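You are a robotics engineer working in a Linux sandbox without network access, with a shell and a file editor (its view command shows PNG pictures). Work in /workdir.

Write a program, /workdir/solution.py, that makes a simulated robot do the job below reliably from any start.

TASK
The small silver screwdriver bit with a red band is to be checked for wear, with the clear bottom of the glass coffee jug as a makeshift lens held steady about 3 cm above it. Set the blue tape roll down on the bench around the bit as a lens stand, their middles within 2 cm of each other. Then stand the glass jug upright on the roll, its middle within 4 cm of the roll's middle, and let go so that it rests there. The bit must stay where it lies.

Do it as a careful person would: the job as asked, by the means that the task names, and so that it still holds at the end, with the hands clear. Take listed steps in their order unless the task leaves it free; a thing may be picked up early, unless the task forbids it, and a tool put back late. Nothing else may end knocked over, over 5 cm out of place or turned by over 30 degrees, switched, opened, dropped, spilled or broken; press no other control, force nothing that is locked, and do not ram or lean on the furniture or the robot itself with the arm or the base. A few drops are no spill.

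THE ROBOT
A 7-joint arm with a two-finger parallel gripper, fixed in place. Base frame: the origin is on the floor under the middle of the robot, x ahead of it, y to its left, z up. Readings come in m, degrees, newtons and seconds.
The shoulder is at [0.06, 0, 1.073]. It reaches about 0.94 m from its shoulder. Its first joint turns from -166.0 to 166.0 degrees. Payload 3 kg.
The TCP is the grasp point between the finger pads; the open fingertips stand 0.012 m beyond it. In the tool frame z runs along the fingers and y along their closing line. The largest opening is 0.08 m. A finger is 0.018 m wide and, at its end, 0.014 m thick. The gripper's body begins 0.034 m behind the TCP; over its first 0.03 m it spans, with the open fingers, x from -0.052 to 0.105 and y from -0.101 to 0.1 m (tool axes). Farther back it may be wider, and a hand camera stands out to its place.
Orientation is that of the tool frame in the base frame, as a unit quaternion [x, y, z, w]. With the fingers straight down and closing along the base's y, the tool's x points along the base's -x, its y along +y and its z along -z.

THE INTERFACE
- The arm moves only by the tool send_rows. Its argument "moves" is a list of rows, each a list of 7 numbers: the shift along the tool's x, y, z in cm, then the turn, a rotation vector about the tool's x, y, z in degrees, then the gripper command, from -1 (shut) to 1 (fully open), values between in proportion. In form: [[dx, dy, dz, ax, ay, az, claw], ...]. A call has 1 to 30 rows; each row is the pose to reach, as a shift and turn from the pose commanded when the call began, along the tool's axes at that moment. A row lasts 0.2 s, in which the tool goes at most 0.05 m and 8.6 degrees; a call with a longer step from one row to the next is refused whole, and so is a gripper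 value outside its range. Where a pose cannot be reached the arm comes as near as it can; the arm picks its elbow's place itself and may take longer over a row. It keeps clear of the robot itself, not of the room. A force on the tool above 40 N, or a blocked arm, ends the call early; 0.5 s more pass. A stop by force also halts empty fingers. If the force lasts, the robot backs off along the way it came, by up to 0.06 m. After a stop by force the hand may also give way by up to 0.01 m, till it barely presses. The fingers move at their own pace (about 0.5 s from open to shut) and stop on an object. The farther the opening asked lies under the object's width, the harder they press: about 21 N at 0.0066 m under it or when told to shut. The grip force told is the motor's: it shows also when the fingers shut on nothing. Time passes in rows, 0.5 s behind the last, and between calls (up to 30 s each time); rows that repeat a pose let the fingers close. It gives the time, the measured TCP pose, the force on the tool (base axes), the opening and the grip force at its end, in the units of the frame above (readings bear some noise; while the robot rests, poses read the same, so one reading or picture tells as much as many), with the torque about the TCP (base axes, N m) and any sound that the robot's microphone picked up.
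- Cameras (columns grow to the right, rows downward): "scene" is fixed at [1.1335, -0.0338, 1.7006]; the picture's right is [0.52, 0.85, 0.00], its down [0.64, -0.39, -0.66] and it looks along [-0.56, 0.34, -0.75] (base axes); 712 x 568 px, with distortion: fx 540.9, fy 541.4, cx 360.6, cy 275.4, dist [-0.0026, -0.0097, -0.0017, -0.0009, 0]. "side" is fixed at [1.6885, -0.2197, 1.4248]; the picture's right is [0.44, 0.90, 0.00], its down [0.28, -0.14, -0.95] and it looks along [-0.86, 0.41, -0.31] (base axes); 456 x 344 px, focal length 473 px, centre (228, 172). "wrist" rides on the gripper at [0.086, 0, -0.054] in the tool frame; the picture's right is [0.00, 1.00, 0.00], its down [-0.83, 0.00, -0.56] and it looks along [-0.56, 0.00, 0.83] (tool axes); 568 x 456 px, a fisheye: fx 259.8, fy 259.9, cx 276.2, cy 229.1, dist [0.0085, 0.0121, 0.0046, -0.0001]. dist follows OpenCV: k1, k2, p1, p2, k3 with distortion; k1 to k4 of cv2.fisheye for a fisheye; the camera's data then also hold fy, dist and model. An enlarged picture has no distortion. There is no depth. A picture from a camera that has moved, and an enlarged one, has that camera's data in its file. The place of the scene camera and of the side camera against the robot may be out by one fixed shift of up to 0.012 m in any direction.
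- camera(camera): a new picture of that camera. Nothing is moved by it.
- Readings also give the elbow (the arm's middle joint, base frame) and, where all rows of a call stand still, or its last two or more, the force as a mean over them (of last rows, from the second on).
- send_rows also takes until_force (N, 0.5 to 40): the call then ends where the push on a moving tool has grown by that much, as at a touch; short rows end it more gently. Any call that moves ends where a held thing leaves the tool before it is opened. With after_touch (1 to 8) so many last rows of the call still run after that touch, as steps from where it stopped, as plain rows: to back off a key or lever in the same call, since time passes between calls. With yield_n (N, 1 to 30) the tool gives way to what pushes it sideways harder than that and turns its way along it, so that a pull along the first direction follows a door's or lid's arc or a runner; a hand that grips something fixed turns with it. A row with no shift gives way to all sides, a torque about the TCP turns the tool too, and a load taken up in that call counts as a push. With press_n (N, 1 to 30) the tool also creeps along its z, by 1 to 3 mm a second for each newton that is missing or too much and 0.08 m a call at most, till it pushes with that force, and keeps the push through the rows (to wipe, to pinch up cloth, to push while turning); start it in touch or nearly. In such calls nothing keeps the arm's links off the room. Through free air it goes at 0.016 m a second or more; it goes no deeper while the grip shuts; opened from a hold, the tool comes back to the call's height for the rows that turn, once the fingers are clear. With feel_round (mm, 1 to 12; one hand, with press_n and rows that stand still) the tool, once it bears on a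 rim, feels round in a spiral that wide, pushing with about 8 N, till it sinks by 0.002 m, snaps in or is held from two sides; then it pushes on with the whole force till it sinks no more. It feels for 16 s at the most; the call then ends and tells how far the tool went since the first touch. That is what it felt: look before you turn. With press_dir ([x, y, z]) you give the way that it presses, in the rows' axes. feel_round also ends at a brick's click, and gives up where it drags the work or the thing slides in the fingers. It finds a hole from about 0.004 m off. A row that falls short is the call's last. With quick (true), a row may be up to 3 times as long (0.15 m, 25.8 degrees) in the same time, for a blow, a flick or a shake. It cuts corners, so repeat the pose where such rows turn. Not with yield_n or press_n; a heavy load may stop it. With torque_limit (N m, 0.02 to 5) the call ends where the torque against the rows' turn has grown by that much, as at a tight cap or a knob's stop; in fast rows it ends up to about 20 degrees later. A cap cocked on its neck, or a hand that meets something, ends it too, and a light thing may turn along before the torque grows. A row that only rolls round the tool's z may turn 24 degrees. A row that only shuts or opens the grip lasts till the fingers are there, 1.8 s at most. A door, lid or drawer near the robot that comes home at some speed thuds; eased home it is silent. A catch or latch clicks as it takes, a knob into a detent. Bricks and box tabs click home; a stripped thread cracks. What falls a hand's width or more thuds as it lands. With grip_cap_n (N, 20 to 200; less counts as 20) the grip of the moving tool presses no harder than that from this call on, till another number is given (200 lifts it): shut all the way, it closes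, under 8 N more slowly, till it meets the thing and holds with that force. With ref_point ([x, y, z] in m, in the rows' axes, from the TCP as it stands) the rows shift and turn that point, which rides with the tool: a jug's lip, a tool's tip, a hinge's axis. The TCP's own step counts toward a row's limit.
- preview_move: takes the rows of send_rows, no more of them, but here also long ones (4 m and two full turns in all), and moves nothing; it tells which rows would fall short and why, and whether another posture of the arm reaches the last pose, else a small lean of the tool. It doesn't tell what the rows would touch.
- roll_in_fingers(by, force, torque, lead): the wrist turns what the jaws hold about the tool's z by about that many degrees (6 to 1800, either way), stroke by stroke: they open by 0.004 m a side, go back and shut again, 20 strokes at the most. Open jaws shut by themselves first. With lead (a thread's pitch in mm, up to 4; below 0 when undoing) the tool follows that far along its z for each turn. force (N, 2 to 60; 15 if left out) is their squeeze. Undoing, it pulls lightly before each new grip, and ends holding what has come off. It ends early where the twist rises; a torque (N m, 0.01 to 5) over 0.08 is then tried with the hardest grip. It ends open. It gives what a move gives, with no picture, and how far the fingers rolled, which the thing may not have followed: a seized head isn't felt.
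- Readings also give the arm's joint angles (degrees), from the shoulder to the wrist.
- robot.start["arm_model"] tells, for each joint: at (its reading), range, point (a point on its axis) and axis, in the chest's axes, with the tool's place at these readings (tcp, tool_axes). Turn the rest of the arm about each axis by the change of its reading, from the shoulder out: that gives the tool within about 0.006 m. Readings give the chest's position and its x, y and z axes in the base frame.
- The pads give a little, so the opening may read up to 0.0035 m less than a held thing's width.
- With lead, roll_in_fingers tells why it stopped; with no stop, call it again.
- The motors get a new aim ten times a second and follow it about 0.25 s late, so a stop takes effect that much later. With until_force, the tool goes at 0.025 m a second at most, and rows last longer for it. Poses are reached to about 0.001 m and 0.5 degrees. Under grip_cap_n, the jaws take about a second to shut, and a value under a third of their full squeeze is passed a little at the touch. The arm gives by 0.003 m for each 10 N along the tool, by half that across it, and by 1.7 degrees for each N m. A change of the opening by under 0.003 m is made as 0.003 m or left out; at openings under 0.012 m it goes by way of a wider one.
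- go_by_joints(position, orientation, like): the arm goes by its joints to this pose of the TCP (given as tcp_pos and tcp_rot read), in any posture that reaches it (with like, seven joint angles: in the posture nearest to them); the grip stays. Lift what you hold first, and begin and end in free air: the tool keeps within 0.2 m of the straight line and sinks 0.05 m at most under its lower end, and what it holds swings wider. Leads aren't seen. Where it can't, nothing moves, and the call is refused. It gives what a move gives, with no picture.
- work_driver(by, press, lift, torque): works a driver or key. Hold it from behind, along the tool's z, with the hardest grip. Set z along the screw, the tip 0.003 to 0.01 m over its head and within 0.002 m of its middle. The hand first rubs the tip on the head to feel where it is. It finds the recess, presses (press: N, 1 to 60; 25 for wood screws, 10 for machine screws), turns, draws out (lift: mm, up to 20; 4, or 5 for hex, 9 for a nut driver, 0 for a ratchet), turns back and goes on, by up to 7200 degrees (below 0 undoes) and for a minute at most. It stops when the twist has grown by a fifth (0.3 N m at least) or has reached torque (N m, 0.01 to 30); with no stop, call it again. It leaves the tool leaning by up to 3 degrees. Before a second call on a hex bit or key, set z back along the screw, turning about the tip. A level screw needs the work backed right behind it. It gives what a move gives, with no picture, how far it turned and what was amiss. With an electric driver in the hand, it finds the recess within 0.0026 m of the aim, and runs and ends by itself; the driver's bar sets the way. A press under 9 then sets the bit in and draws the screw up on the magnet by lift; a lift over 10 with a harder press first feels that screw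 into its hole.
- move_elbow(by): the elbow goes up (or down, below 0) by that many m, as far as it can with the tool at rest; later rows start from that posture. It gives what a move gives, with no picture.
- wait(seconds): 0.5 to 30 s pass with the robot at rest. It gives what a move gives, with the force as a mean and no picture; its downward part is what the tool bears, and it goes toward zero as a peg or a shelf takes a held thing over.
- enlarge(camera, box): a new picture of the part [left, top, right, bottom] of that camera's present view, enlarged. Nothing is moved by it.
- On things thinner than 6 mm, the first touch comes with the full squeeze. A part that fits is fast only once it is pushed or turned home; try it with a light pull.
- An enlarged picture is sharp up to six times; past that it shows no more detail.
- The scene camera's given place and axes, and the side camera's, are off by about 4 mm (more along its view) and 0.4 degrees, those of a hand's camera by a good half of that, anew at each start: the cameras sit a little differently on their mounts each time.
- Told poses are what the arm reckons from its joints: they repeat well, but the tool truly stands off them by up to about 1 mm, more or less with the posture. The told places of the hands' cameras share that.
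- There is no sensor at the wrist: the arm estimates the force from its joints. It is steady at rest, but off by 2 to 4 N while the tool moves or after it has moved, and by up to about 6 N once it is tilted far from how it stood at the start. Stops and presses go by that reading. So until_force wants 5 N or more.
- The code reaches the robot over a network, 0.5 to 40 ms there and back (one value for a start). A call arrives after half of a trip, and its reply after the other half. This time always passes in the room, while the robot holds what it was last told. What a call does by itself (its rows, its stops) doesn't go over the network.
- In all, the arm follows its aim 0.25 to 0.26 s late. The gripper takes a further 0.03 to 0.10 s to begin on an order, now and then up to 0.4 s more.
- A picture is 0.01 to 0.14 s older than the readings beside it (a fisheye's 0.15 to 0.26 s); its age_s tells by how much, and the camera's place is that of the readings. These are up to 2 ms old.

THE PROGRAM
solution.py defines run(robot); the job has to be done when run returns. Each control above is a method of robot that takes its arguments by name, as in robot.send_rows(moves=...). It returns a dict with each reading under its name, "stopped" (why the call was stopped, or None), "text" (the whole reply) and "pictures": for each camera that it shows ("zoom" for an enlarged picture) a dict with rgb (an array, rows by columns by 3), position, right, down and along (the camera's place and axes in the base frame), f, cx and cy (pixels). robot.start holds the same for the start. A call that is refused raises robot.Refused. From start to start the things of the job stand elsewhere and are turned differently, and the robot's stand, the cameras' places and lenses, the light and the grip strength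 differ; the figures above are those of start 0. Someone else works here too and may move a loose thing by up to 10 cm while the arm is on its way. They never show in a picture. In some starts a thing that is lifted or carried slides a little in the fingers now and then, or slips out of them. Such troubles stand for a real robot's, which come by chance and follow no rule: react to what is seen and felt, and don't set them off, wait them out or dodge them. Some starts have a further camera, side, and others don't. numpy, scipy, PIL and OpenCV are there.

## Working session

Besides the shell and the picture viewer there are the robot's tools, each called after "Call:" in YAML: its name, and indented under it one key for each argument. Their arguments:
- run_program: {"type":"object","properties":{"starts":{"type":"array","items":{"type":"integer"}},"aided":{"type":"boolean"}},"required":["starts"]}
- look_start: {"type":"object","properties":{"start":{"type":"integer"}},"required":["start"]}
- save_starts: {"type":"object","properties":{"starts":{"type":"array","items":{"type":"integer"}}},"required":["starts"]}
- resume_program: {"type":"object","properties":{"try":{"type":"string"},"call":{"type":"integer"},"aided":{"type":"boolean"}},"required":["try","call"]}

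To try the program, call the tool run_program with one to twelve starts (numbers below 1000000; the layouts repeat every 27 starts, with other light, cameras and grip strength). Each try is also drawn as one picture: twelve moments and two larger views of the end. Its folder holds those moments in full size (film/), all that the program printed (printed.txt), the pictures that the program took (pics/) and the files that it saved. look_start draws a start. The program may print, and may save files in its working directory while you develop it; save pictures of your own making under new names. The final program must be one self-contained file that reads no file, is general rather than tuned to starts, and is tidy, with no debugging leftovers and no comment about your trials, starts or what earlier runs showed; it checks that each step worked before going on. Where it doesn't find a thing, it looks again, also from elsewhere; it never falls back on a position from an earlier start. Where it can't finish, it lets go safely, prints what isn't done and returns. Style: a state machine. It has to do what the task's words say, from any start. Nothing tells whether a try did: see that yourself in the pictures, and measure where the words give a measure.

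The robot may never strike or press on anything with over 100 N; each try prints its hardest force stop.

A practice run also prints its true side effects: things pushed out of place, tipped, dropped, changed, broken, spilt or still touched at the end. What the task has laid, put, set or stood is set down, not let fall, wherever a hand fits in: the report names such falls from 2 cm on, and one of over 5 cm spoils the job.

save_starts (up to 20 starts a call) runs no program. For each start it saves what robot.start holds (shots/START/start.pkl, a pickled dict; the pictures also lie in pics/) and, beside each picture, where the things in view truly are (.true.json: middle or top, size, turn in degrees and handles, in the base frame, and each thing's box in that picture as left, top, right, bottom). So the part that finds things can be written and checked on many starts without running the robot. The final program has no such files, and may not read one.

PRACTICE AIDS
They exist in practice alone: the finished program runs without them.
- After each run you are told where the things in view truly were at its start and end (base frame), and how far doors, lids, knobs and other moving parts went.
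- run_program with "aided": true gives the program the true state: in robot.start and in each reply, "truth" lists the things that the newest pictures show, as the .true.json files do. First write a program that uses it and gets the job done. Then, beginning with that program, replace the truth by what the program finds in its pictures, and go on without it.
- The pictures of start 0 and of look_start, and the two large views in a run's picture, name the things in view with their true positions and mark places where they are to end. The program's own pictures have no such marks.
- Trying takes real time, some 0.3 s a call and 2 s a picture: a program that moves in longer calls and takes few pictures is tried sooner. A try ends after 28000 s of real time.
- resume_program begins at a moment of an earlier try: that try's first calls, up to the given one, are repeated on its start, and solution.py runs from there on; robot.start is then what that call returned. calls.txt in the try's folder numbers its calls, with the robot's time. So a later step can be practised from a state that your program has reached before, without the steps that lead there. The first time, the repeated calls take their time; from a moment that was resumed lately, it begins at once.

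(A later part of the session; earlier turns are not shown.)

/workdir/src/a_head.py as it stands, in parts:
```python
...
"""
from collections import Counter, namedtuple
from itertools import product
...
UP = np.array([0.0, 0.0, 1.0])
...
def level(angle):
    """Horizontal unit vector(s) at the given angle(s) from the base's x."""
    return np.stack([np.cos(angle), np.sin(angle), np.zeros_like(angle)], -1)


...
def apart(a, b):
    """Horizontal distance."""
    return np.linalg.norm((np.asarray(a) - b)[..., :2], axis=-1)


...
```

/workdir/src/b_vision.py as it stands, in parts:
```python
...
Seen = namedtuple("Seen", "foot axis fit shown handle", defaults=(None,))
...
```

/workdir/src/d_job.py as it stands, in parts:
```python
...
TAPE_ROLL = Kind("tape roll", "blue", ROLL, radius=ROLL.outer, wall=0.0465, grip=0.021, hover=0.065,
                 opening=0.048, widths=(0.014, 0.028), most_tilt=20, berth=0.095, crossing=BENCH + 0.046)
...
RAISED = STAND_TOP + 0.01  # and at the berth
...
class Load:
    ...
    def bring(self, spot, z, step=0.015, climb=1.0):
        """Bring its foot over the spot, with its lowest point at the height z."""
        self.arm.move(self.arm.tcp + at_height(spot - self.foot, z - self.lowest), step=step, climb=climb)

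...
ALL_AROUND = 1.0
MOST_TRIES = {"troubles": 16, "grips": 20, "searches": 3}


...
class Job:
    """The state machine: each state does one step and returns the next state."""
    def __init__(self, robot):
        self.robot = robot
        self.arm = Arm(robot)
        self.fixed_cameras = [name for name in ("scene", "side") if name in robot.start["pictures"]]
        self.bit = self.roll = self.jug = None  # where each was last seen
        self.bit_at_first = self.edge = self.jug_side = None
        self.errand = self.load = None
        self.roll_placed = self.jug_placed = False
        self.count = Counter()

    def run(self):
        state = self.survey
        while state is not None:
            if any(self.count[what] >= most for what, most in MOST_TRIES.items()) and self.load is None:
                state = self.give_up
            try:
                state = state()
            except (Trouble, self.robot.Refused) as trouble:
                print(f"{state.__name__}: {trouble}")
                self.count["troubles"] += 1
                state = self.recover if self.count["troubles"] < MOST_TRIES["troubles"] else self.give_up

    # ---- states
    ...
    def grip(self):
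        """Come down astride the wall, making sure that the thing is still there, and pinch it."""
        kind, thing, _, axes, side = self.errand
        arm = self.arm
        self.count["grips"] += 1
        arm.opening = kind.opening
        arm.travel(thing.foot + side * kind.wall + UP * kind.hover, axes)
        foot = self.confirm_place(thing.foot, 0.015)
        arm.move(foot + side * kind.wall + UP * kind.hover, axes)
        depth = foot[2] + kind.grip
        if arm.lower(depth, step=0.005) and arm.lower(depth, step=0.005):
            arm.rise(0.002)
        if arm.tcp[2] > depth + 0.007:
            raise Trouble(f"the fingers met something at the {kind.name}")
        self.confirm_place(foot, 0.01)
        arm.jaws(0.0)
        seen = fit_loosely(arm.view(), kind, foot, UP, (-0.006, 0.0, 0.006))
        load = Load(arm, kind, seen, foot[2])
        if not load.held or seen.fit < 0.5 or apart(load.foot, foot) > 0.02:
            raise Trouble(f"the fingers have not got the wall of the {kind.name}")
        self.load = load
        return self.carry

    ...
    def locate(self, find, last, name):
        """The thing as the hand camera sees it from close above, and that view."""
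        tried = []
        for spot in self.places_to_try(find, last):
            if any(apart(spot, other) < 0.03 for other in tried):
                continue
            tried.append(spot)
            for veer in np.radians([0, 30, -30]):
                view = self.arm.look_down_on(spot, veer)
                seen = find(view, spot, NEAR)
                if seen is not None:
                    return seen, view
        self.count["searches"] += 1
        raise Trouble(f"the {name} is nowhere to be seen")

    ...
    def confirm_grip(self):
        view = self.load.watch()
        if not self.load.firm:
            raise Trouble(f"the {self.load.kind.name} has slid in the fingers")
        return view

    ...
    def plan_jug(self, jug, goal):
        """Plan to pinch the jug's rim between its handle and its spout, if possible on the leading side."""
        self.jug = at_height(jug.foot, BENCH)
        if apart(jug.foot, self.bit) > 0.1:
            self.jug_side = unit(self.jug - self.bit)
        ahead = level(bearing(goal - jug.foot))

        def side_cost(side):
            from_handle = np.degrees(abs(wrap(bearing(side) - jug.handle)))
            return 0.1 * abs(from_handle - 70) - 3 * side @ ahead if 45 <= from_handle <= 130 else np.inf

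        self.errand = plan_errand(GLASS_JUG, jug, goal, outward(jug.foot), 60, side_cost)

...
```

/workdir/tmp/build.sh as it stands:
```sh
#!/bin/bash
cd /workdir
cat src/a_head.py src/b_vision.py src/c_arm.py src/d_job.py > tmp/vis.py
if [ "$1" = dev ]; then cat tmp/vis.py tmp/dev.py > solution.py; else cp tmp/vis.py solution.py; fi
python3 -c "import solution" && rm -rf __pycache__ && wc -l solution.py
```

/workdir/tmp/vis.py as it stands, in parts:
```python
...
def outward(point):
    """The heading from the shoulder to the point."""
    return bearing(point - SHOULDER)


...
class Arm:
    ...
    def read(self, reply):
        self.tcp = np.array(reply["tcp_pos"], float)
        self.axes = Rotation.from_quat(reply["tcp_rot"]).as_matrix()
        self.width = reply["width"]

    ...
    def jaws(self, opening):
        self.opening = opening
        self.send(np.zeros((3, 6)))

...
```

```bash
cd /workdir && cut -c1-210 runs/007_start19/full.txt | tail -60
```

```text
  #18 pic {'camera': 'wrist'} cross/confirm_grip/watch
      fit_loosely err[0 -1 -0] fit 0.99 sh 0.66 tilt 1.0
      slide [-1 0 0] sag -0.1 lean 0.1 foot err [0 -1 -0]
      find_bit None
  #19  34.0 cross/bring/move                 tcp[696 390 67] w21.8 F[-1 -2  1]  | roll[728 360 46] jug[884 179 0] bit[731 360 3] 
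  #20 pic {'camera': 'wrist'} set_down/watch
      fit_loosely err[-0 -1 0] fit 1.00 sh 0.67 tilt 1.0
      slide [-1 -0 0] sag -0.1 lean 0.5 foot err [-0 -1 0]
      find_bit None
  #21  38.8 set_down/lower_onto/lower        tcp[697 390 21] w21.8 F[ 2 -1  2] stopped in row 18: the force on the tool changed by as much  | roll[728 360 0] jug[884 179 0] bit[731 360 3] 
  #22  40.1 set_down/let_go/jaws             tcp[697 390 21] w48.1 F[1 0 3]  | roll[728 360 0] jug[884 179 0] bit[731 360 3] 
  #23  41.0 set_down/let_go/rise/move        tcp[696 390 64] w48.1 F[0 0 1]  | roll[728 360 0] jug[884 179 0] bit[731 360 3] 
  #24  42.5 te/look_down_on/travel/rise/move tcp[697 390 210] w79.9 F[1 0 2]  | roll[728 360 0] jug[884 179 0] bit[731 360 3] 
  #25  43.9 /locate/look_down_on/travel/move tcp[728 360 211] w79.9 F[0 1 2]  | roll[728 360 0] jug[884 179 0] bit[731 360 3] 
  #26 pic {'camera': 'wrist'} inspect_bit/locate/look_down_on
      find_bit err[-2 -1 -3] fit 1.00 sh 1.00 tilt 0.0
      find_roll err[-0 -1 0] fit 1.00 sh 1.00 tilt 0.6
  #27  46.3 /locate/look_down_on/travel/move tcp[839 170 209] w79.9 F[0 0 1]  | roll[728 360 0] jug[884 179 0] bit[731 360 3] 
  #28 pic {'camera': 'wrist'} aim_at_jug/locate/look_down_on
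      find_jug err[-1 -3 -0] fit 0.93 sh 1.00 tilt 0.9 herr 0
      plan_errand tilt 14 heading 45 side 147 handle 226
  #29  49.3 grip/travel/move                 tcp[832 201 209] w42.2 F[ 1 -2  1]  | roll[728 360 0] jug[884 179 0] bit[731 360 3] 
  #30  50.2 grip/travel/move                 tcp[842 202 170] w42.2 F[1 0 2]  | roll[728 360 0] jug[884 179 0] bit[731 360 3] 
  #31 pic {'camera': 'wrist'} grip/confirm_place
      fit_standing err[-1 -2 -0] fit 0.87 sh 0.94 tilt 0.3
  #32  51.2 grip/move                        tcp[842 204 169] w42.2 F[ 2 -2  0]  | roll[728 360 0] jug[884 179 0] bit[731 360 3] 
  #33  53.9 grip/lower                       tcp[842 203 119] w42.2 F[ 0 -2  2]  | roll[728 360 0] jug[884 179 0] bit[731 360 3] 
  #34 pic {'camera': 'wrist'} grip/confirm_place
      fit_standing err[-1 -3 -0] fit 0.82 sh 0.70 tilt 0.1
  #35  55.6 grip/jaws                        tcp[842 203 120] w5.9 F[ 0 -2  2]  | roll[728 360 0] jug[883 180 0] bit[731 360 3] 
  #36 pic {'camera': 'wrist'} grip
      fit_loosely err[-3 -4 2] fit 0.88 sh 0.65 tilt 0.2
  #37  57.0 carry/bring/move                 tcp[842 204 137] w5.9 F[ 3 -2 -3]  | roll[728 360 0] jug[884 180 18] t1 bit[731 360 3] 
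  #38 pic {'camera': 'wrist'} carry/confirm_grip/watch
      fit_loosely err[-2 -4 1] fit 0.88 sh 0.65 tilt 0.8
      slide [1 -1 0] sag 0.1 lean 0.4 foot err [-2 -4 -0]
  #39  58.9 carry/bring/move                 tcp[786 269 137] w5.9 F[ 0 -2 -4]  | roll[728 360 0] jug[828 245 19] t1 bit[731 360 3] 
  #40 pic {'camera': 'wrist'} carry/confirm_grip/watch
      fit_loosely err[-2 -4 1] fit 0.85 sh 0.65 tilt 1.0
      slide [1 -0 0] sag -0.1 lean 0.3 foot err [-2 -4 -1]
  #41  60.5 cross/bring/move                 tcp[786 268 166] w5.6 F[ 1 -1 -1]  | roll[728 360 0] jug[828 248 44] t2 bit[731 360 3] 
  #42 pic {'camera': 'wrist'} cross/confirm_grip/watch
      fit_loosely err[1 0 1] fit 0.90 sh 0.67 tilt 2.3
      slide [3 6 -4] sag 2.8 lean 2.7 foot err [1 0 -1]
      find_roll err[-0 -2 0] fit 1.00 sh 1.00 tilt 1.1
  #43  63.0 cross/bring/move                 tcp[685 380 186] w4.8 F[ 1 -2 -1]  | roll[728 360 0] jug[726 361 59] t4 bit[731 360 3] 
  #44 pic {'camera': 'wrist'} set_down/watch
      fit_loosely err[-1 1 2] fit 0.85 sh 0.67 tilt 4.1
      slide [1 10 -7] sag 4.6 lean 4.6 foot err [-1 1 1]
      find_roll err[-0 -2 0] fit 0.91 sh 1.00 tilt 0.4
  #45  64.7 set_down/bring/move              tcp[688 376 185] w4.1 F[ 2 -2 -2]  | roll[728 360 0] jug[728 360 54] t7 bit[731 360 3] 
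  #46  66.8 set_down/lower_onto/lower        tcp[688 376 169] w4.1 F[ 2 -1 -2] stopped in row 8: the force on the tool changed by as much a | roll[728 360 0] jug[729 360 39] t6 bit[731 360 3] 
  #47  68.1 set_down/let_go/jaws             tcp[688 376 169] w42.2 F[1 0 2]  | roll[728 360 0] jug[729 370 36] bit[731 360 3] 
  #48  69.0 set_down/let_go/rise/move        tcp[688 376 221] w42.2 F[-1  0  1]  | roll[728 360 0] jug[729 370 36] bit[731 360 3] 
  #49  70.8 enexpr>/look_down_on/travel/move tcp[728 359 270] w79.9 F[ 1 -1  1]  | roll[728 360 0] jug[729 370 36] bit[731 360 3] 
  #50 pic {'camera': 'wrist'} inspect_stack/<genexpr>/<genexpr>/<genexpr>/look_down_on
      find_jug err[-2 -2 0] fit 0.81 sh 1.00 tilt 1.0 herr 3
      find_roll err[-1 -0 0] fit 0.77 sh 1.00 tilt 0.4
      find_bit None
Done: the roll surrounds the bit, and the jug stands on the roll.
```

```bash
cd /workdir && cp -r src tmp/src_007 && python3 - <<'E'
import re
p='src/d_job.py'; s=open(p).read()
s=s.replace('''MOST_TRIES = {"troubles": 16, "grips": 20, "searches": 3}
''','''MOST_TROUBLES, MOST_GRIPS, MOST_SEARCHES = 16, 20, 3
''')
s=s.replace('''        self.count = Counter()
''','''        self.troubles = self.grips = self.failed_searches = 0
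''')
s=s.replace('''            if any(self.count[what] >= most for what, most in MOST_TRIES.items()) and self.load is None:
                state = self.give_up
''','')
s=s.replace('''                self.count["troubles"] += 1
                state = self.recover if self.count["troubles"] < MOST_TRIES["troubles"] else self.give_up
''','''                self.troubles += 1
                worth_going_on = self.troubles < MOST_TROUBLES and self.failed_searches < MOST_SEARCHES
                state = self.recover if worth_going_on else self.give_up
''')
s=s.replace('''        kind, thing, _, axes, side = self.errand
        arm = self.arm
        self.count["grips"] += 1
''','''        self.grips += 1
        if self.grips > MOST_GRIPS:
            return self.give_up
        arm, (kind, thing, _, axes, side) = self.arm, self.errand
''')
s=s.replace('self.count["searches"] += 1','self.failed_searches += 1')
s=s.replace('''        if apart(jug.foot, self.bit) > 0.1:
            self.jug_side''','''        if self.jug_side is None or apart(jug.foot, self.bit) > 0.1:
            self.jug_side''')
open(p,'w').write(s)
p='src/a_head.py'; s=open(p).read()
s=s.replace('from collections import Counter, namedtuple','from collections import namedtuple')
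open(p,'w').write(s)
E
grep -n "count" src/d_job.py
cat >> tmp/dev.py <<'E'
E
cat > tmp/faults.py <<'E'

# ======================= injected faults (dev only) =======================
import os as _os
_MODE = {}
def _mode(robot):
    t=[x for x in robot.start['truth'] if x['name']=='driver bit']
    return t
_run0=run
def run(robot):
    key='%.4f'%robot.start['tcp_pos'][0]+'%.4f'%robot.start['tcp_pos'][1]
    mode=FAULTS.get(key)
    print('MODE',mode,key)
    st={'n':0}
    if mode=='noguess':
        def survey(s): return s.inspect_bit
        Job.survey=survey
    if mode=='wrongguess':
        o=Job.survey
        def survey(s):
            r=o(s); s.roll=s.roll+[-.2,.15,0]; s.jug=s.jug+[-.2,-.15,0]; s.bit=s.bit+[-.15,.2,0]; return r
        Job.survey=survey
    if mode and mode[0]=='drop':
        _,kind,share=mode
        o=Job.cross
        def cross(s):
            load=s.load
            if load.kind.name==kind and not st['n']:
                st['n']=1
                load.bring(load.rest,RAISED,step=0.008); s.confirm_grip()
                load.bring(load.rest+(s.errand.goal-load.rest)*share,load.kind.crossing,step=0.02,climb=min(1,0.2/share))
                s.arm.jaws(0.03 if load.kind is TAPE_ROLL else 0.02); s.arm.opening=0.0
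                load.bring(s.errand.goal,load.kind.crossing,step=0.02)
                return s.set_down
            return o(s)
        Job.cross=cross
    if mode and mode[0]=='off':
        _,kind,d=mode
        o=Job.set_down
        def set_down(s):
            if s.load.kind.name==kind and not st['n']:
                st['n']=1
                s.errand=s.errand._replace(goal=s.errand.goal-d*level(outward(s.errand.goal)))
            return o(s)
        Job.set_down=set_down
    if mode=='park':
        o=Job.inspect_stack
        def inspect_stack(s):
            if not st['n']:
                st['n']=1
                f=globals()['find_bit']
                globals()['find_bit']=lambda v,m,h: Seen(s.roll+[0.025,0,0],UP,1,1)
                try: return o(s)
                finally: globals()['find_bit']=f
            return o(s)
        Job.inspect_stack=inspect_stack
    if mode=='nojug':
        globals()['find_jug']=lambda *a,**k: None
    _run0(robot)
E
python3 - <<'E'
import pickle
for n in range(26,40):
    s=pickle.load(open(f'/workdir/shots/{n}/start.pkl','rb'))
    print(n,'%.4f'%s['tcp_pos'][0]+'%.4f'%s['tcp_pos'][1],list(s['pictures']))
E
```

```text
19:CONTACT = 0.004  # a foot this close to a surface counts as on it
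26 0.35690.2027 ['scene', 'wrist', 'side']
27 0.38390.2435 ['scene', 'wrist', 'side']
28 0.3987-0.1307 ['scene', 'wrist', 'side']
29 0.24390.3999 ['scene', 'wrist', 'side']
30 0.40270.0766 ['scene', 'wrist', 'side']
31 0.36740.3868 ['scene', 'wrist', 'side']
32 0.25490.4916 ['scene', 'wrist', 'side']
33 0.26360.2792 ['scene', 'wrist', 'side']
34 0.40000.0929 ['scene', 'wrist', 'side']
35 0.26450.4352 ['scene', 'wrist', 'side']
36 0.48410.0352 ['scene', 'wrist', 'side']
37 0.42970.1243 ['scene', 'wrist', 'side']
38 0.26430.4168 ['scene', 'wrist', 'side']
39 0.37080.3799 ['scene', 'wrist', 'side']
```

```bash
cd /workdir && tmp/build.sh dev && cat tmp/faults.py >> solution.py && cat >> solution.py <<'E'
FAULTS={'0.35690.2027':'noguess','0.38390.2435':'wrongguess',
'0.3987-0.1307':('drop','glass jug',0.35),'0.24390.3999':('drop','glass jug',0.7),
'0.40270.0766':('drop','tape roll',0.5),'0.36740.3868':('drop','tape roll',0.3),
'0.25490.4916':('off','tape roll',0.022),'0.26360.2792':('off','glass jug',0.028),
'0.40000.0929':'park','0.26450.4352':'nojug'}
E
python3 -c "import solution"; rm -rf __pycache__
```

```text
952 solution.py
```

Call:
run_program:
  starts: [26,27,28,29,30,31,32,33,34,35]
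  aided: true

```text
start 26: the program ran to its end; ended at 68 s after 55 calls; force stops 0; side effects: none; picture: runs/008_start26/film.png
truly, at the start (base frame, m): painter's tape roll middle [0.544, 0.488, 0.878], turned -50.0 degrees; gluing bench top top [0.644, 0.332, 0.86], turned -45.0 degrees; coffee jug middle [0.833, 0.15, 0.926], turned -140.0 degrees; driver bit middle [0.611, 0.398, 0.863], turned 135.0 degrees
truly, at the end (base frame, m): painter's tape roll middle [0.61, 0.399, 0.878], turned -56.0 degrees; gluing bench top top [0.644, 0.332, 0.86], turned -45.0 degrees; coffee jug middle [0.596, 0.389, 0.962], turned -145.0 degrees; driver bit middle [0.611, 0.398, 0.863], turned 135.0 degrees; frame clamp ram middle [0.758, 0.578, 0.911], slid to -0.0 (shut 0.0, open 0.035); frame clamp air valve middle [0.796, 0.655, 0.976], turned to -25.0 degrees (shut -25.0, open 25.0); gluing bench middle drawer middle [0.625, 0.483, 0.718], slid to 0.0 (shut 0.0, open 0.36); edge bander plug middle [0.518, 0.773, 0.922], turned -45.0 degrees
truly, parts that move: frame clamp ram slides from 0 (shut) to 35 (open) mm: -0 at the start, -0 to -0 on the way, -0 at the end; frame clamp air valve turns from -25 (shut) to 25 (open) degrees: -25 at the start, -25 to -25 on the way, -25 at the end; gluing bench middle drawer slides from 0 (shut) to 360 (open) mm: 0 at the start, 0 to 0 on the way, 0 at the end; edge bander lever turns from 0 (shut) to 60 (open) degrees: 0 at the start, 0 to 0 on the way, 0 at the end; gluing bench right drawer slides from 0 (shut) to 360 (open) mm: 0 at the start, 0 to 0 on the way, 0 at the end
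MODE noguess 0.35690.2027
Done: the roll surrounds the bit, and the jug stands on the roll.
END roll[610 399 0] jug[614 402 36] bit[611 398 3] roll-bit 1.4 jug-roll 5.3

start 27: the program ran to its end; ended at 132 s after 101 calls; force stops 0; side effects: none; picture: runs/008_start27/film.png
truly, at the start (base frame, m): painter's tape roll middle [0.601, 0.499, 0.878], turned -11.0 degrees; gluing bench top top [0.714, 0.332, 0.86], turned -45.0 degrees; coffee jug middle [0.893, 0.161, 0.926], turned 159.0 degrees; driver bit middle [0.741, 0.384, 0.863], turned 135.0 degrees
truly, at the end (base frame, m): painter's tape roll middle [0.73, 0.373, 0.878], turned -12.0 degrees; gluing bench top top [0.714, 0.332, 0.86], turned -45.0 degrees; coffee jug middle [0.708, 0.378, 0.962], turned 169.0 degrees; driver bit middle [0.741, 0.384, 0.863], turned 135.0 degrees; frame clamp ram middle [0.829, 0.578, 0.911], slid to -0.0 (shut 0.0, open 0.035); frame clamp air valve middle [0.867, 0.655, 0.976], turned to -25.0 degrees (shut -25.0, open 25.0); gluing bench middle drawer middle [0.696, 0.484, 0.718], slid to 0.0 (shut 0.0, open 0.36)
truly, parts that move: frame clamp ram slides from 0 (shut) to 35 (open) mm: -0 at the start, -0 to -0 on the way, -0 at the end; frame clamp air valve turns from -25 (shut) to 25 (open) degrees: -25 at the start, -25 to -25 on the way, -25 at the end; edge bander lever turns from 0 (shut) to 60 (open) degrees: 0 at the start, 0 to 0 on the way, 0 at the end; gluing bench middle drawer slides from 0 (shut) to 360 (open) mm: 0 at the start, 0 to 0 on the way, 0 at the end; gluing bench left drawer slides from 0 (shut) to 360 (open) mm: 0 at the start, 0 to 0 on the way, 0 at the end; gluing bench right drawer slides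 from 0 (shut) to 360 (open) mm: 0 at the start, 0 to 0 on the way, 0 at the end
MODE wrongguess 0.38390.2435
grip: the glass jug is not where it was
grip: the glass jug is not where it was
grip: the glass jug is not where it was
Done: the roll surrounds the bit, and the jug stands on the roll.
END roll[730 373 0] jug[730 374 36] bit[741 384 3] roll-bit 15.6 jug-roll 0.7

start 28: the program ran to its end; ended at 88 s after 67 calls; force stops 0; side effects: none; picture: runs/008_start28/film.png
truly, at the start (base frame, m): painter's tape roll middle [0.522, 0.472, 0.878], turned 55.0 degrees; gluing bench top top [0.679, 0.297, 0.86], turned -45.0 degrees; coffee jug middle [0.856, 0.09, 0.926], turned -135.0 degrees; driver bit middle [0.68, 0.272, 0.863], turned 135.0 degrees
truly, at the end (base frame, m): painter's tape roll middle [0.678, 0.27, 0.878], turned 46.0 degrees; gluing bench top top [0.679, 0.297, 0.86], turned -45.0 degrees; coffee jug middle [0.676, 0.257, 0.962], turned -109.0 degrees; driver bit middle [0.68, 0.272, 0.863], turned 135.0 degrees; frame clamp ram middle [0.794, 0.543, 0.911], slid to -0.0 (shut 0.0, open 0.035); frame clamp air valve middle [0.832, 0.619, 0.976], turned to -25.0 degrees (shut -25.0, open 25.0); gluing bench middle drawer middle [0.66, 0.448, 0.718], slid to 0.0 (shut 0.0, open 0.36)
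truly, parts that move: frame clamp ram slides from 0 (shut) to 35 (open) mm: -0 at the start, -0 to -0 on the way, -0 at the end; frame clamp air valve turns from -25 (shut) to 25 (open) degrees: -25 at the start, -25 to -25 on the way, -25 at the end; gluing bench middle drawer slides from 0 (shut) to 360 (open) mm: 0 at the start, 0 to 0 on the way, 0 at the end; edge bander lever turns from 0 (shut) to 60 (open) degrees: 0 at the start, 0 to 0 on the way, 0 at the end; gluing bench left drawer slides from 0 (shut) to 360 (open) mm: 0 at the start, 0 to 0 on the way, 0 at the end; gluing bench right drawer slides from 0 (shut) to 360 (open) mm: 0 at the start, 0 to 0 on the way, 0 at the end
MODE ('drop', 'glass jug', 0.35) 0.3987-0.1307
carry: the tape roll has slid in the fingers
Done: the roll surrounds the bit, and the jug stands on the roll.
END roll[678 270 0] jug[683 278 36] bit[680 272 3] roll-bit 2.8 jug-roll 9.8

start 29: the program ran to its end; ended at 266 s after 159 calls; force stops 0; side effects: coffee maker jug tipped; picture: runs/008_start29/film.png
truly, at the start (base frame, m): painter's tape roll middle [0.448, 0.505, 0.878], turned 128.0 degrees; gluing bench top top [0.608, 0.368, 0.86], turned -45.0 degrees; coffee jug middle [0.788, 0.158, 0.926], turned -135.0 degrees; driver bit middle [0.674, 0.287, 0.863], turned 135.0 degrees
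truly, at the end (base frame, m): painter's tape roll middle [0.665, 0.291, 0.878], turned 123.0 degrees; gluing bench top top [0.608, 0.368, 0.86], turned -45.0 degrees; coffee jug middle [0.418, -0.706, 0.051], turned 175.0 degrees; driver bit middle [0.674, 0.287, 0.863], turned 135.0 degrees
truly, parts that move: frame clamp ram slides from 0 (shut) to 35 (open) mm: -0 at the start, -0 to -0 on the way, -0 at the end; frame clamp air valve turns from -25 (shut) to 25 (open) degrees: -25 at the start, -25 to -25 on the way, -25 at the end; gluing bench middle drawer slides from 0 (shut) to 360 (open) mm: 0 at the start, 0 to 0 on the way, 0 at the end; edge bander lever turns from 0 (shut) to 60 (open) degrees: 0 at the start, 0 to 0 on the way, 0 at the end; gluing bench left drawer slides from 0 (shut) to 360 (open) mm: 0 at the start, 0 to 0 on the way, 0 at the end; gluing bench right drawer slides from 0 (shut) to 360 (open) mm: 0 at the start, 0 to 0 on the way, 0 at the end
MODE ('drop', 'glass jug', 0.7) 0.24390.3999
grip: the tape roll is not where it was
set_down: the glass jug slipped out of the fingers
aim_at_jug: the glass jug is nowhere to be seen
aim_at_jug: the glass jug is nowhere to be seen
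aim_at_jug: the glass jug is nowhere to be seen
Not done: the jug does not stand on the roll.
END roll[665 291 0] jug[440 -708 -875] t101 bit[674 287 3] roll-bit 9.8 jug-roll 1023.9

start 30: the program ran to its end; ended at 177 s after 102 calls; force stops 0; side effects: painter's tape roll was let fall 4 cm into its place; picture: runs/008_start30/film.png
truly, at the start (base frame, m): painter's tape roll middle [0.468, 0.471, 0.878], turned 102.0 degrees; gluing bench top top [0.679, 0.297, 0.86], turned -45.0 degrees; coffee jug middle [0.767, 0.223, 0.926], turned -89.0 degrees; driver bit middle [0.635, 0.398, 0.863], turned 135.0 degrees
truly, at the end (base frame, m): painter's tape roll middle [0.586, 0.415, 0.882], turned 102.0 degrees; gluing bench top top [0.679, 0.297, 0.86], turned -45.0 degrees; coffee jug middle [0.767, 0.223, 0.926], turned -89.0 degrees; driver bit middle [0.635, 0.398, 0.863], turned 135.0 degrees; short shelf middle [0.163, 0.799, 0.888], turned -45.0 degrees
truly, parts that move: frame clamp ram slides from 0 (shut) to 35 (open) mm: -0 at the start, -0 to -0 on the way, -0 at the end; frame clamp air valve turns from -25 (shut) to 25 (open) degrees: -25 at the start, -25 to -25 on the way, -25 at the end; gluing bench middle drawer slides from 0 (shut) to 360 (open) mm: 0 at the start, 0 to 0 on the way, 0 at the end; edge bander lever turns from 0 (shut) to 60 (open) degrees: 0 at the start, 0 to 0 on the way, 0 at the end; gluing bench left drawer slides from 0 (shut) to 360 (open) mm: 0 at the start, 0 to 0 on the way, 0 at the end
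MODE ('drop', 'tape roll', 0.5) 0.40270.0766
set_down: the tape roll slipped out of the fingers
inspect_bit: the bit is nowhere to be seen
inspect_bit: the bit is nowhere to be seen
inspect_bit: the bit is nowhere to be seen
Not done: the tape roll is not around the bit.
Not done: the jug does not stand on the roll.
END roll[586 415 4] t4 jug[767 245 0] bit[635 398 3] roll-bit 51.9 jug-roll 247.7

start 31: the program ran to its end; ended at 99 s after 79 calls; force stops 0; side effects: none; picture: runs/008_start31/film.png
truly, at the start (base frame, m): painter's tape roll middle [0.514, 0.524, 0.878], turned 118.0 degrees; gluing bench top top [0.679, 0.368, 0.86], turned -45.0 degrees; coffee jug middle [0.855, 0.198, 0.926], turned -61.0 degrees; driver bit middle [0.727, 0.393, 0.863], turned 135.0 degrees
truly, at the end (base frame, m): painter's tape roll middle [0.721, 0.386, 0.878], turned 116.0 degrees; gluing bench top top [0.679, 0.368, 0.86], turned -45.0 degrees; coffee jug middle [0.731, 0.368, 0.962], turned -61.0 degrees; driver bit middle [0.727, 0.393, 0.863], turned 135.0 degrees; frame clamp ram middle [0.794, 0.613, 0.911], slid to -0.0 (shut 0.0, open 0.035); frame clamp air valve middle [0.832, 0.69, 0.976], turned to -25.0 degrees (shut -25.0, open 25.0); gluing bench middle drawer middle [0.66, 0.519, 0.718], slid to 0.0 (shut 0.0, open 0.36)
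truly, parts that move: frame clamp ram slides from 0 (shut) to 35 (open) mm: -0 at the start, -0 to -0 on the way, -0 at the end; frame clamp air valve turns from -25 (shut) to 25 (open) degrees: -25 at the start, -25 to -25 on the way, -25 at the end; gluing bench middle drawer slides from 0 (shut) to 360 (open) mm: 0 at the start, 0 to 0 on the way, 0 at the end; edge bander lever turns from 0 (shut) to 60 (open) degrees: 0 at the start, 0 to 0 on the way, 0 at the end; gluing bench left drawer slides from 0 (shut) to 360 (open) mm: 0 at the start, 0 to 0 on the way, 0 at the end; gluing bench right drawer slides from 0 (shut) to 360 (open) mm: 0 at the start, 0 to 0 on the way, 0 at the end
MODE ('drop', 'tape roll', 0.3) 0.36740.3868
set_down: the tape roll slipped out of the fingers
grip: the tape roll is not where it was
Done: the roll surrounds the bit, and the jug stands on the roll.
END roll[721 386 0] jug[720 388 36] bit[727 393 3] roll-bit 9.2 jug-roll 1.9

start 32: the program ran to its end; ended at 127 s after 105 calls; force stops 0; side effects: none; picture: runs/008_start32/film.png
truly, at the start (base frame, m): painter's tape roll middle [0.56, 0.513, 0.878], turned 177.0 degrees; gluing bench top top [0.679, 0.368, 0.86], turned -45.0 degrees; coffee jug middle [0.84, 0.228, 0.926], turned -127.0 degrees; driver bit middle [0.674, 0.441, 0.863], turned 135.0 degrees
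truly, at the end (base frame, m): painter's tape roll middle [0.668, 0.434, 0.878], turned 171.0 degrees; gluing bench top top [0.679, 0.368, 0.86], turned -45.0 degrees; coffee jug middle [0.653, 0.414, 0.962], turned -132.0 degrees; driver bit middle [0.674, 0.441, 0.863], turned 135.0 degrees; frame clamp ram middle [0.794, 0.613, 0.911], slid to -0.0 (shut 0.0, open 0.035); frame clamp air valve middle [0.832, 0.69, 0.976], turned to -25.0 degrees (shut -25.0, open 25.0); gluing bench middle drawer middle [0.66, 0.519, 0.718], slid to 0.0 (shut 0.0, open 0.36); edge bander plug middle [0.554, 0.808, 0.922], turned -45.0 degrees
truly, parts that move: frame clamp ram slides from 0 (shut) to 35 (open) mm: -0 at the start, -0 to -0 on the way, -0 at the end; frame clamp air valve turns from -25 (shut) to 25 (open) degrees: -25 at the start, -25 to -25 on the way, -25 at the end; gluing bench middle drawer slides from 0 (shut) to 360 (open) mm: 0 at the start, 0 to 0 on the way, 0 at the end; edge bander lever turns from 0 (shut) to 60 (open) degrees: 0 at the start, 0 to 0 on the way, 0 at the end; gluing bench right drawer slides from 0 (shut) to 360 (open) mm: 0 at the start, 0 to 0 on the way, 0 at the end
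MODE ('off', 'tape roll', 0.022) 0.25490.4916
carry: the tape roll has slid in the fingers
carry: the glass jug has slid in the fingers
Done: the roll surrounds the bit, and the jug stands on the roll.
END roll[668 434 0] jug[668 431 36] bit[674 441 3] roll-bit 9.2 jug-roll 3.3

start 33: the program ran to its end; ended at 92 s after 77 calls; force stops 0; side effects: none; picture: runs/008_start33/film.png
truly, at the start (base frame, m): painter's tape roll middle [0.44, 0.535, 0.878], turned 100.0 degrees; gluing bench top top [0.608, 0.368, 0.86], turned -45.0 degrees; coffee jug middle [0.727, 0.226, 0.926], turned -142.0 degrees; driver bit middle [0.625, 0.392, 0.863], turned 135.0 degrees
truly, at the end (base frame, m): painter's tape roll middle [0.624, 0.392, 0.878], turned 95.0 degrees; gluing bench top top [0.608, 0.368, 0.86], turned -45.0 degrees; coffee jug middle [0.611, 0.375, 0.962], turned -138.0 degrees; driver bit middle [0.625, 0.392, 0.863], turned 135.0 degrees; frame clamp ram middle [0.723, 0.613, 0.911], slid to -0.0 (shut 0.0, open 0.035); frame clamp air valve middle [0.761, 0.69, 0.976], turned to -25.0 degrees (shut -25.0, open 25.0); gluing bench middle drawer middle [0.59, 0.519, 0.718], slid to 0.0 (shut 0.0, open 0.36)
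truly, parts that move: frame clamp ram slides from 0 (shut) to 35 (open) mm: -0 at the start, -0 to -0 on the way, -0 at the end; frame clamp air valve turns from -25 (shut) to 25 (open) degrees: -25 at the start, -25 to -25 on the way, -25 at the end; gluing bench middle drawer slides from 0 (shut) to 360 (open) mm: 0 at the start, 0 to 0 on the way, 0 at the end; edge bander lever turns from 0 (shut) to 60 (open) degrees: 0 at the start, 0 to 0 on the way, 0 at the end; gluing bench left drawer slides from 0 (shut) to 360 (open) mm: 0 at the start, 0 to 0 on the way, 0 at the end; gluing bench right drawer slides from 0 (shut) to 360 (open) mm: 0 at the start, 0 to 0 on the way, 0 at the end
MODE ('off', 'glass jug', 0.028) 0.26360.2792
grip: the tape roll is not where it was
Done: the roll surrounds the bit, and the jug stands on the roll.
END roll[624 392 0] jug[628 390 36] bit[625 392 3] roll-bit 1.0 jug-roll 4.2

start 34: the program ran to its end; ended at 169 s after 139 calls; force stops 0; side effects: none; picture: runs/008_start34/film.png
truly, at the start (base frame, m): painter's tape roll middle [0.505, 0.488, 0.878], turned -160.0 degrees; gluing bench top top [0.679, 0.297, 0.86], turned -45.0 degrees; coffee jug middle [0.805, 0.141, 0.926], turned -135.0 degrees; driver bit middle [0.69, 0.292, 0.863], turned 135.0 degrees
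truly, at the end (base frame, m): painter's tape roll middle [0.686, 0.292, 0.878], turned -152.0 degrees; gluing bench top top [0.679, 0.297, 0.86], turned -45.0 degrees; coffee jug middle [0.672, 0.276, 0.962], turned -128.0 degrees; driver bit middle [0.69, 0.292, 0.863], turned 135.0 degrees; frame clamp ram middle [0.794, 0.543, 0.911], slid to -0.0 (shut 0.0, open 0.035); frame clamp air valve middle [0.832, 0.619, 0.976], turned to -25.0 degrees (shut -25.0, open 25.0); gluing bench middle drawer middle [0.66, 0.448, 0.718], slid to 0.0 (shut 0.0, open 0.36)
truly, parts that move: frame clamp ram slides from 0 (shut) to 35 (open) mm: -0 at the start, -0 to -0 on the way, -0 at the end; frame clamp air valve turns from -25 (shut) to 25 (open) degrees: -25 at the start, -25 to -25 on the way, -25 at the end; gluing bench middle drawer slides from 0 (shut) to 360 (open) mm: 0 at the start, 0 to 0 on the way, 0 at the end; edge bander lever turns from 0 (shut) to 60 (open) degrees: 0 at the start, 0 to 0 on the way, 0 at the end; gluing bench left drawer slides from 0 (shut) to 360 (open) mm: 0 at the start, 0 to 0 on the way, 0 at the end; gluing bench right drawer slides from 0 (shut) to 360 (open) mm: 0 at the start, 0 to 0 on the way, 0 at the end
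MODE park 0.40000.0929
carry: the tape roll has slid in the fingers
carry: the glass jug slipped out of the fingers
cross: the glass jug has slid in the fingers
Done: the roll surrounds the bit, and the jug stands on the roll.
END roll[686 292 0] jug[686 294 36] bit[690 292 3] roll-bit 4.0 jug-roll 1.7

start 35: the program ran to its end; ended at 103 s after 86 calls; force stops 0; side effects: none; picture: runs/008_start35/film.png
truly, at the start (base frame, m): painter's tape roll middle [0.486, 0.551, 0.878], turned 133.0 degrees; gluing bench top top [0.608, 0.368, 0.86], turned -45.0 degrees; coffee jug middle [0.737, 0.236, 0.926], turned -161.0 degrees; driver bit middle [0.511, 0.448, 0.863], turned 135.0 degrees
truly, at the end (base frame, m): painter's tape roll middle [0.509, 0.446, 0.878], turned 130.0 degrees; gluing bench top top [0.608, 0.368, 0.86], turned -45.0 degrees; coffee jug middle [0.737, 0.236, 0.926], turned -161.0 degrees; driver bit middle [0.511, 0.448, 0.863], turned 135.0 degrees
truly, parts that move: frame clamp ram slides from 0 (shut) to 35 (open) mm: -0 at the start, -0 to -0 on the way, -0 at the end; frame clamp air valve turns from -25 (shut) to 25 (open) degrees: -25 at the start, -25 to -25 on the way, -25 at the end; gluing bench middle drawer slides from 0 (shut) to 360 (open) mm: 0 at the start, 0 to 0 on the way, 0 at the end; edge bander lever turns from 0 (shut) to 60 (open) degrees: 0 at the start, 0 to 0 on the way, 0 at the end; gluing bench left drawer slides from 0 (shut) to 360 (open) mm: 0 at the start, 0 to 0 on the way, 0 at the end
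MODE nojug 0.26450.4352
aim_at_jug: the glass jug is nowhere to be seen
aim_at_jug: the glass jug is nowhere to be seen
aim_at_jug: the glass jug is nowhere to be seen
Not done: the jug does not stand on the roll.
END roll[509 446 0] jug[758 243 0] bit[511 448 3] roll-bit 2.8 jug-roll 321.3
```

```bash
cd /workdir && cut -c1-190 runs/008_start27/full.txt | sed -n '1,400p' | grep -v 'travel' | cut -c1-170
```

```text
      find_bit err[-1 -2 -3] fit 1.00 sh 1.00 tilt 0.0
      find_bit err[-7 -0 -3] fit 1.00 sh 1.00 tilt 0.0
      find_bit err[-4 1 -3] fit 0.92 sh 1.00 tilt 0.0
      find_roll err[2 -1 0] fit 0.99 sh 1.00 tilt 0.0
      find_roll err[-1 -1 0] fit 1.00 sh 1.00 tilt 0.0
      find_roll err[-5 -0 0] fit 1.00 sh 1.00 tilt 0.0
      find_jug err[4 11 -0] fit 0.96 sh 1.00 tilt 1.2 herr 7
      find_jug err[-12 6 -0] fit 0.95 sh 1.00 tilt 0.0 herr 1
      find_jug err[-3 -3 -0] fit 0.90 sh 1.00 tilt 0.0 herr 1
  #2 pic {'camera': 'wrist'} inspect_bit/locate/look_down_on
      find_bit None
  #4 pic {'camera': 'wrist'} inspect_bit/locate/look_down_on
      find_bit None
  #6 pic {'camera': 'wrist'} inspect_bit/locate/look_down_on
      find_bit None
  #8 pic {'camera': 'wrist'} inspect_bit/locate/places_to_try/look_down_on
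  #9 pic {'camera': 'scene'} inspect_bit/locate/places_to_try
  #10 pic {'camera': 'side'} inspect_bit/locate/places_to_try
      find_bit err[-8 2 -3] fit 1.00 sh 1.00 tilt 0.0
      find_bit err[-1 -2 -3] fit 1.00 sh 1.00 tilt 0.0
      find_bit err[-4 1 -3] fit 0.90 sh 1.00 tilt 0.0
  #12 pic {'camera': 'wrist'} inspect_bit/locate/look_down_on
      find_bit err[-2 2 -3] fit 1.00 sh 1.00 tilt 0.0
      find_roll err[0 5 0] fit 0.91 sh 0.94 tilt 1.3
      find_plate_edge 45.1 deg gap 51.3
  #14 pic {'camera': 'wrist'} aim_at_roll/locate/look_down_on
      find_roll err[1 4 0] fit 0.99 sh 1.00 tilt 0.8
      plan_errand tilt 0 heading 2 side 135 handle None
  #17 pic {'camera': 'wrist'} grip/confirm_place
      fit_standing err[0 3 0] fit 1.00 sh 0.92 tilt 0.7
  #18  34.7 grip/move                        tcp[568 536 64] w47.9 F[2 2 0]  | roll[601 499 0] jug[914 153 0] bit[741 384 3] 
  #19  37.1 grip/lower                       tcp[568 536 21] w47.9 F[-1  1  2]  | roll[601 499 0] jug[914 153 0] bit[741 384 3] 
  #20 pic {'camera': 'wrist'} grip/confirm_place
      fit_standing err[0 3 0] fit 0.99 sh 0.66 tilt 0.6
  #21  38.5 grip/jaws                        tcp[568 536 21] w21.7 F[-1  1  2]  | roll[597 502 0] jug[914 153 0] bit[741 384 3] 
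  #22 pic {'camera': 'wrist'} grip
      fit_loosely err[1 5 -7] fit 0.96 sh 0.69 tilt 0.5
  #23  39.8 carry/bring/move                 tcp[568 535 39] w21.7 F[-1  0 -3]  | roll[597 502 18] jug[914 153 0] bit[741 384 3] 
  #24 pic {'camera': 'wrist'} carry/confirm_grip/watch
      fit_loosely err[1 4 -7] fit 0.99 sh 0.69 tilt 0.2
      slide [-0 -0 0] sag 0.2 lean 0.5 foot err [1 4 -0]
  #25  41.9 carry/bring/move                 tcp[631 475 40] w21.7 F[ 0  3 -2]  | roll[660 441 18] jug[914 153 0] bit[741 384 3] 
  #26 pic {'camera': 'wrist'} carry/confirm_grip/watch
      fit_loosely err[1 5 -6] fit 0.99 sh 0.69 tilt 0.5
      slide [-0 -0 0] sag -0.2 lean 0.2 foot err [1 5 1]
  #27  43.5 cross/bring/move                 tcp[630 474 68] w21.7 F[-2  2 -4]  | roll[660 441 46] jug[914 153 0] bit[741 384 3] 
  #28 pic {'camera': 'wrist'} cross/confirm_grip/watch
      fit_loosely err[0 4 -6] fit 0.99 sh 0.70 tilt 0.6
      slide [-1 -0 0] sag -0.1 lean 0.3 foot err [0 4 0]
      find_bit None
  #29  45.3 cross/bring/move                 tcp[701 407 67] w21.7 F[-1  3 -2]  | roll[730 373 46] jug[914 153 0] bit[741 384 3] 
  #30 pic {'camera': 'wrist'} set_down/watch
      fit_loosely err[1 5 -6] fit 0.97 sh 0.68 tilt 0.9
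      slide [-0 -0 1] sag -0.9 lean 0.3 foot err [1 5 0]
      find_bit None
  #31  49.9 set_down/lower_onto/lower        tcp[701 407 22] w21.7 F[-2  1  2] stopped in row 18: the force on the tool changed by as much  | roll[730 373 0] jug[914 153 
  #32  51.3 set_down/let_go/jaws             tcp[701 407 22] w47.6 F[-1  2  1]  | roll[730 373 0] jug[914 153 0] bit[741 384 3] 
  #33  52.2 set_down/let_go/rise/move        tcp[700 406 65] w47.6 F[0 1 0]  | roll[730 373 0] jug[914 153 0] bit[741 384 3] 
  #36 pic {'camera': 'wrist'} inspect_bit/locate/look_down_on
      find_bit err[-2 2 -3] fit 1.00 sh 1.00 tilt 0.0
      find_roll err[2 4 0] fit 1.00 sh 1.00 tilt 0.6
  #38 pic {'camera': 'wrist'} aim_at_jug/locate/look_down_on
      find_jug None
  #40 pic {'camera': 'wrist'} aim_at_jug/locate/look_down_on
      find_jug err[9 9 -0] fit 0.91 sh 1.00 tilt 0.7 herr 5
      plan_errand tilt 30 heading 10 side 111 handle 164
  #43 pic {'camera': 'wrist'} grip/confirm_place
      fit_standing err[2 4 -0] fit 0.92 sh 1.00 tilt 0.5
  #44  65.5 grip/move                        tcp[898 202 171] w41.6 F[1 2 0]  | roll[730 373 0] jug[914 153 0] bit[741 384 3] 
  #45  68.2 grip/lower                       tcp[899 203 118] w41.6 F[1 2 2]  | roll[730 373 0] jug[914 153 0] bit[741 384 3] 
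  #46 pic {'camera': 'wrist'} grip/confirm_place
      fit_standing err[-6 11 -0] fit 0.87 sh 0.94 tilt 2.5
grip: the glass jug is not where it was
  #47  69.5 recover/free_hand/let_go/jaws    tcp[899 202 118] w41.6 F[1 1 2]  | roll[730 373 0] jug[914 153 0] bit[741 384 3] 
  #48  70.5 cover/free_hand/let_go/rise/move tcp[898 202 169] w41.6 F[0 2 0]  | roll[730 373 0] jug[914 153 0] bit[741 384 3] 
  #51 pic {'camera': 'wrist'} inspect_bit/locate/look_down_on
      find_bit err[-2 1 -3] fit 1.00 sh 1.00 tilt 0.0
      find_roll err[2 3 0] fit 1.00 sh 1.00 tilt 0.7
  #53 pic {'camera': 'wrist'} aim_at_jug/locate/look_down_on
      find_jug err[3 3 -0] fit 0.94 sh 1.00 tilt 0.5 herr 1
      plan_errand tilt 30 heading 0 side 100 handle 160
  #56 pic {'camera': 'wrist'} grip/confirm_place
      fit_standing err[3 3 -0] fit 0.93 sh 1.00 tilt 0.7
  #57  80.8 grip/move                        tcp[908 204 170] w41.6 F[0 1 1]  | roll[730 373 0] jug[914 153 0] bit[741 384 3] 
  #58  83.5 grip/lower                       tcp[908 204 119] w41.6 F[1 2 1]  | roll[730 373 0] jug[914 153 0] bit[741 384 3] 
  #59 pic {'camera': 'wrist'} grip/confirm_place
      fit_standing err[-4 12 -0] fit 0.58 sh 0.91 tilt 1.0
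grip: the glass jug is not where it was
  #60  84.8 recover/free_hand/let_go/jaws    tcp[908 204 119] w41.6 F[1 2 1]  | roll[730 373 0] jug[914 153 0] bit[741 384 3] 
  #61  85.7 cover/free_hand/let_go/rise/move tcp[908 204 170] w41.6 F[ 1  2 -1]  | roll[730 373 0] jug[914 153 0] bit[741 384 3] 
  #64 pic {'camera': 'wrist'} inspect_bit/locate/look_down_on
      find_bit err[-3 2 -3] fit 1.00 sh 1.00 tilt 0.0
      find_roll err[2 3 0] fit 0.99 sh 1.00 tilt 0.7
  #66 pic {'camera': 'wrist'} aim_at_jug/locate/look_down_on
      find_jug err[3 3 -0] fit 0.95 sh 1.00 tilt 0.8 herr 1
      plan_errand tilt 30 heading 0 side 100 handle 160
  #69 pic {'camera': 'wrist'} grip/confirm_place
      fit_standing err[2 3 -0] fit 0.93 sh 1.00 tilt 0.7
  #70  95.7 grip/move                        tcp[908 204 170] w41.6 F[ 1  2 -1]  | roll[730 373 0] jug[914 153 0] bit[741 384 3] 
  #71  98.4 grip/lower                       tcp[908 204 118] w41.6 F[-1  2  2]  | roll[730 373 0] jug[914 153 0] bit[741 384 3] 
  #72 pic {'camera': 'wrist'} grip/confirm_place
      fit_standing err[16 -9 -0] fit 0.72 sh 0.70 tilt 1.2
grip: the glass jug is not where it was
  #73  99.8 recover/free_hand/let_go/jaws    tcp[908 204 118] w41.6 F[-1  2  1]  | roll[730 373 0] jug[914 153 0] bit[741 384 3] 
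  #74 100.7 cover/free_hand/let_go/rise/move tcp[908 203 170] w41.6 F[ 2  3 -1]  | roll[730 373 0] jug[914 153 0] bit[741 384 3] 
  #77 pic {'camera': 'wrist'} inspect_bit/locate/look_down_on
      find_bit err[-2 1 -3] fit 1.00 sh 1.00 tilt 0.0
      find_roll err[2 3 0] fit 1.00 sh 1.00 tilt 0.9
  #79 pic {'camera': 'wrist'} aim_at_jug/locate/look_down_on
      find_jug err[4 4 -0] fit 0.93 sh 1.00 tilt 0.5 herr 3
      plan_errand tilt 30 heading 0 side 100 handle 162
  #82 pic {'camera': 'wrist'} grip/confirm_place
      fit_standing err[3 3 -0] fit 0.95 sh 1.00 tilt 0.5
  #83 111.1 grip/move                        tcp[909 204 169] w41.6 F[-1  2  0]  | roll[730 373 0] jug[914 153 0] bit[741 384 3] 
  #84 113.9 grip/lower                       tcp[908 204 119] w41.6 F[2 1 0]  | roll[730 373 0] jug[914 153 0] bit[741 384 3] 
  #85 pic {'camera': 'wrist'} grip/confirm_place
      fit_standing err[-4 10 -0] fit 0.62 sh 0.89 tilt 2.0
  #86 115.5 grip/jaws                        tcp[908 204 120] w4.6 F[1 0 1]  | roll[730 373 0] jug[923 158 1] t1 bit[741 384 3] 
  #87 pic {'camera': 'wrist'} grip
      fit_loosely err[-0 5 -3] fit 0.89 sh 0.61 tilt 0.9
  #88 116.9 carry/bring/move                 tcp[908 205 137] w4.6 F[ 2  2 -5]  | roll[730 373 0] jug[922 159 18] t1 bit[741 384 3] 
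  #89 pic {'camera': 'wrist'} carry/confirm_grip/watch
      fit_loosely err[1 4 -3] fit 0.86 sh 0.62 tilt 0.9
      slide [1 -1 -0] sag 0.2 lean 0.2 foot err [1 4 -1]
  #90 119.6 carry/bring/move                 tcp[815 302 138] w4.6 F[ 0  0 -4]  | roll[730 373 0] jug[829 257 19] t1 bit[741 384 3] 
  #91 pic {'camera': 'wrist'} carry/confirm_grip/watch
      fit_loosely err[3 1 -4] fit 0.88 sh 0.63 tilt 1.3
      slide [3 -3 -1] sag 1.1 lean 0.5 foot err [3 1 -2]
  #92 121.1 cross/bring/move                 tcp[812 305 167] w4.6 F[ 0  2 -6]  | roll[730 373 0] jug[826 260 48] t1 bit[741 384 3] 
  #93 pic {'camera': 'wrist'} cross/confirm_grip/watch
      fit_loosely err[0 5 -3] fit 0.86 sh 0.62 tilt 0.8
      slide [-0 0 -0] sag 0.0 lean 0.0 foot err [0 5 -1]
      find_roll None
  #94 123.6 cross/bring/move                 tcp[718 416 179] w4.6 F[ 1  1 -4]  | roll[730 373 0] jug[732 371 60] t1 bit[741 384 3] 
  #95 pic {'camera': 'wrist'} set_down/watch
      fit_loosely err[3 1 -3] fit 0.85 sh 0.62 tilt 1.4
      slide [3 -3 -0] sag 1.0 lean 0.6 foot err [3 1 -1]
      find_roll None
  #96 125.2 set_down/bring/move              tcp[715 420 179] w4.6 F[ 1  2 -3]  | roll[730 373 0] jug[729 375 60] t1 bit[741 384 3] 
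  #97 127.9 set_down/lower_onto/lower        tcp[715 421 155] w4.6 F[ 0  2 -1] stopped in row 10: the force on the tool changed by as much  | roll[730 373 0] jug[729 375 
  #98 129.2 set_down/let_go/jaws             tcp[715 421 155] w41.6 F[1 2 0]  | roll[730 373 0] jug[730 374 36] bit[741 384 3] 
  #99 130.2 set_down/let_go/rise/move        tcp[715 420 206] w41.6 F[ 0  3 -1]  | roll[730 373 0] jug[730 374 36] bit[741 384 3] 
  #101 pic {'camera': 'wrist'} inspect_stack/<genexpr>/<genexpr>/<genexpr>/look_down_on
      find_jug err[0 4 0] fit 0.86 sh 1.00 tilt 0.7 herr 3
      find_roll err[1 3 0] fit 0.92 sh 1.00 tilt 0.5
      find_bit err[-4 1 -3] fit 1.00 sh 1.00 tilt 0.0
Done: the roll surrounds the bit, and the jug stands on the roll.
```

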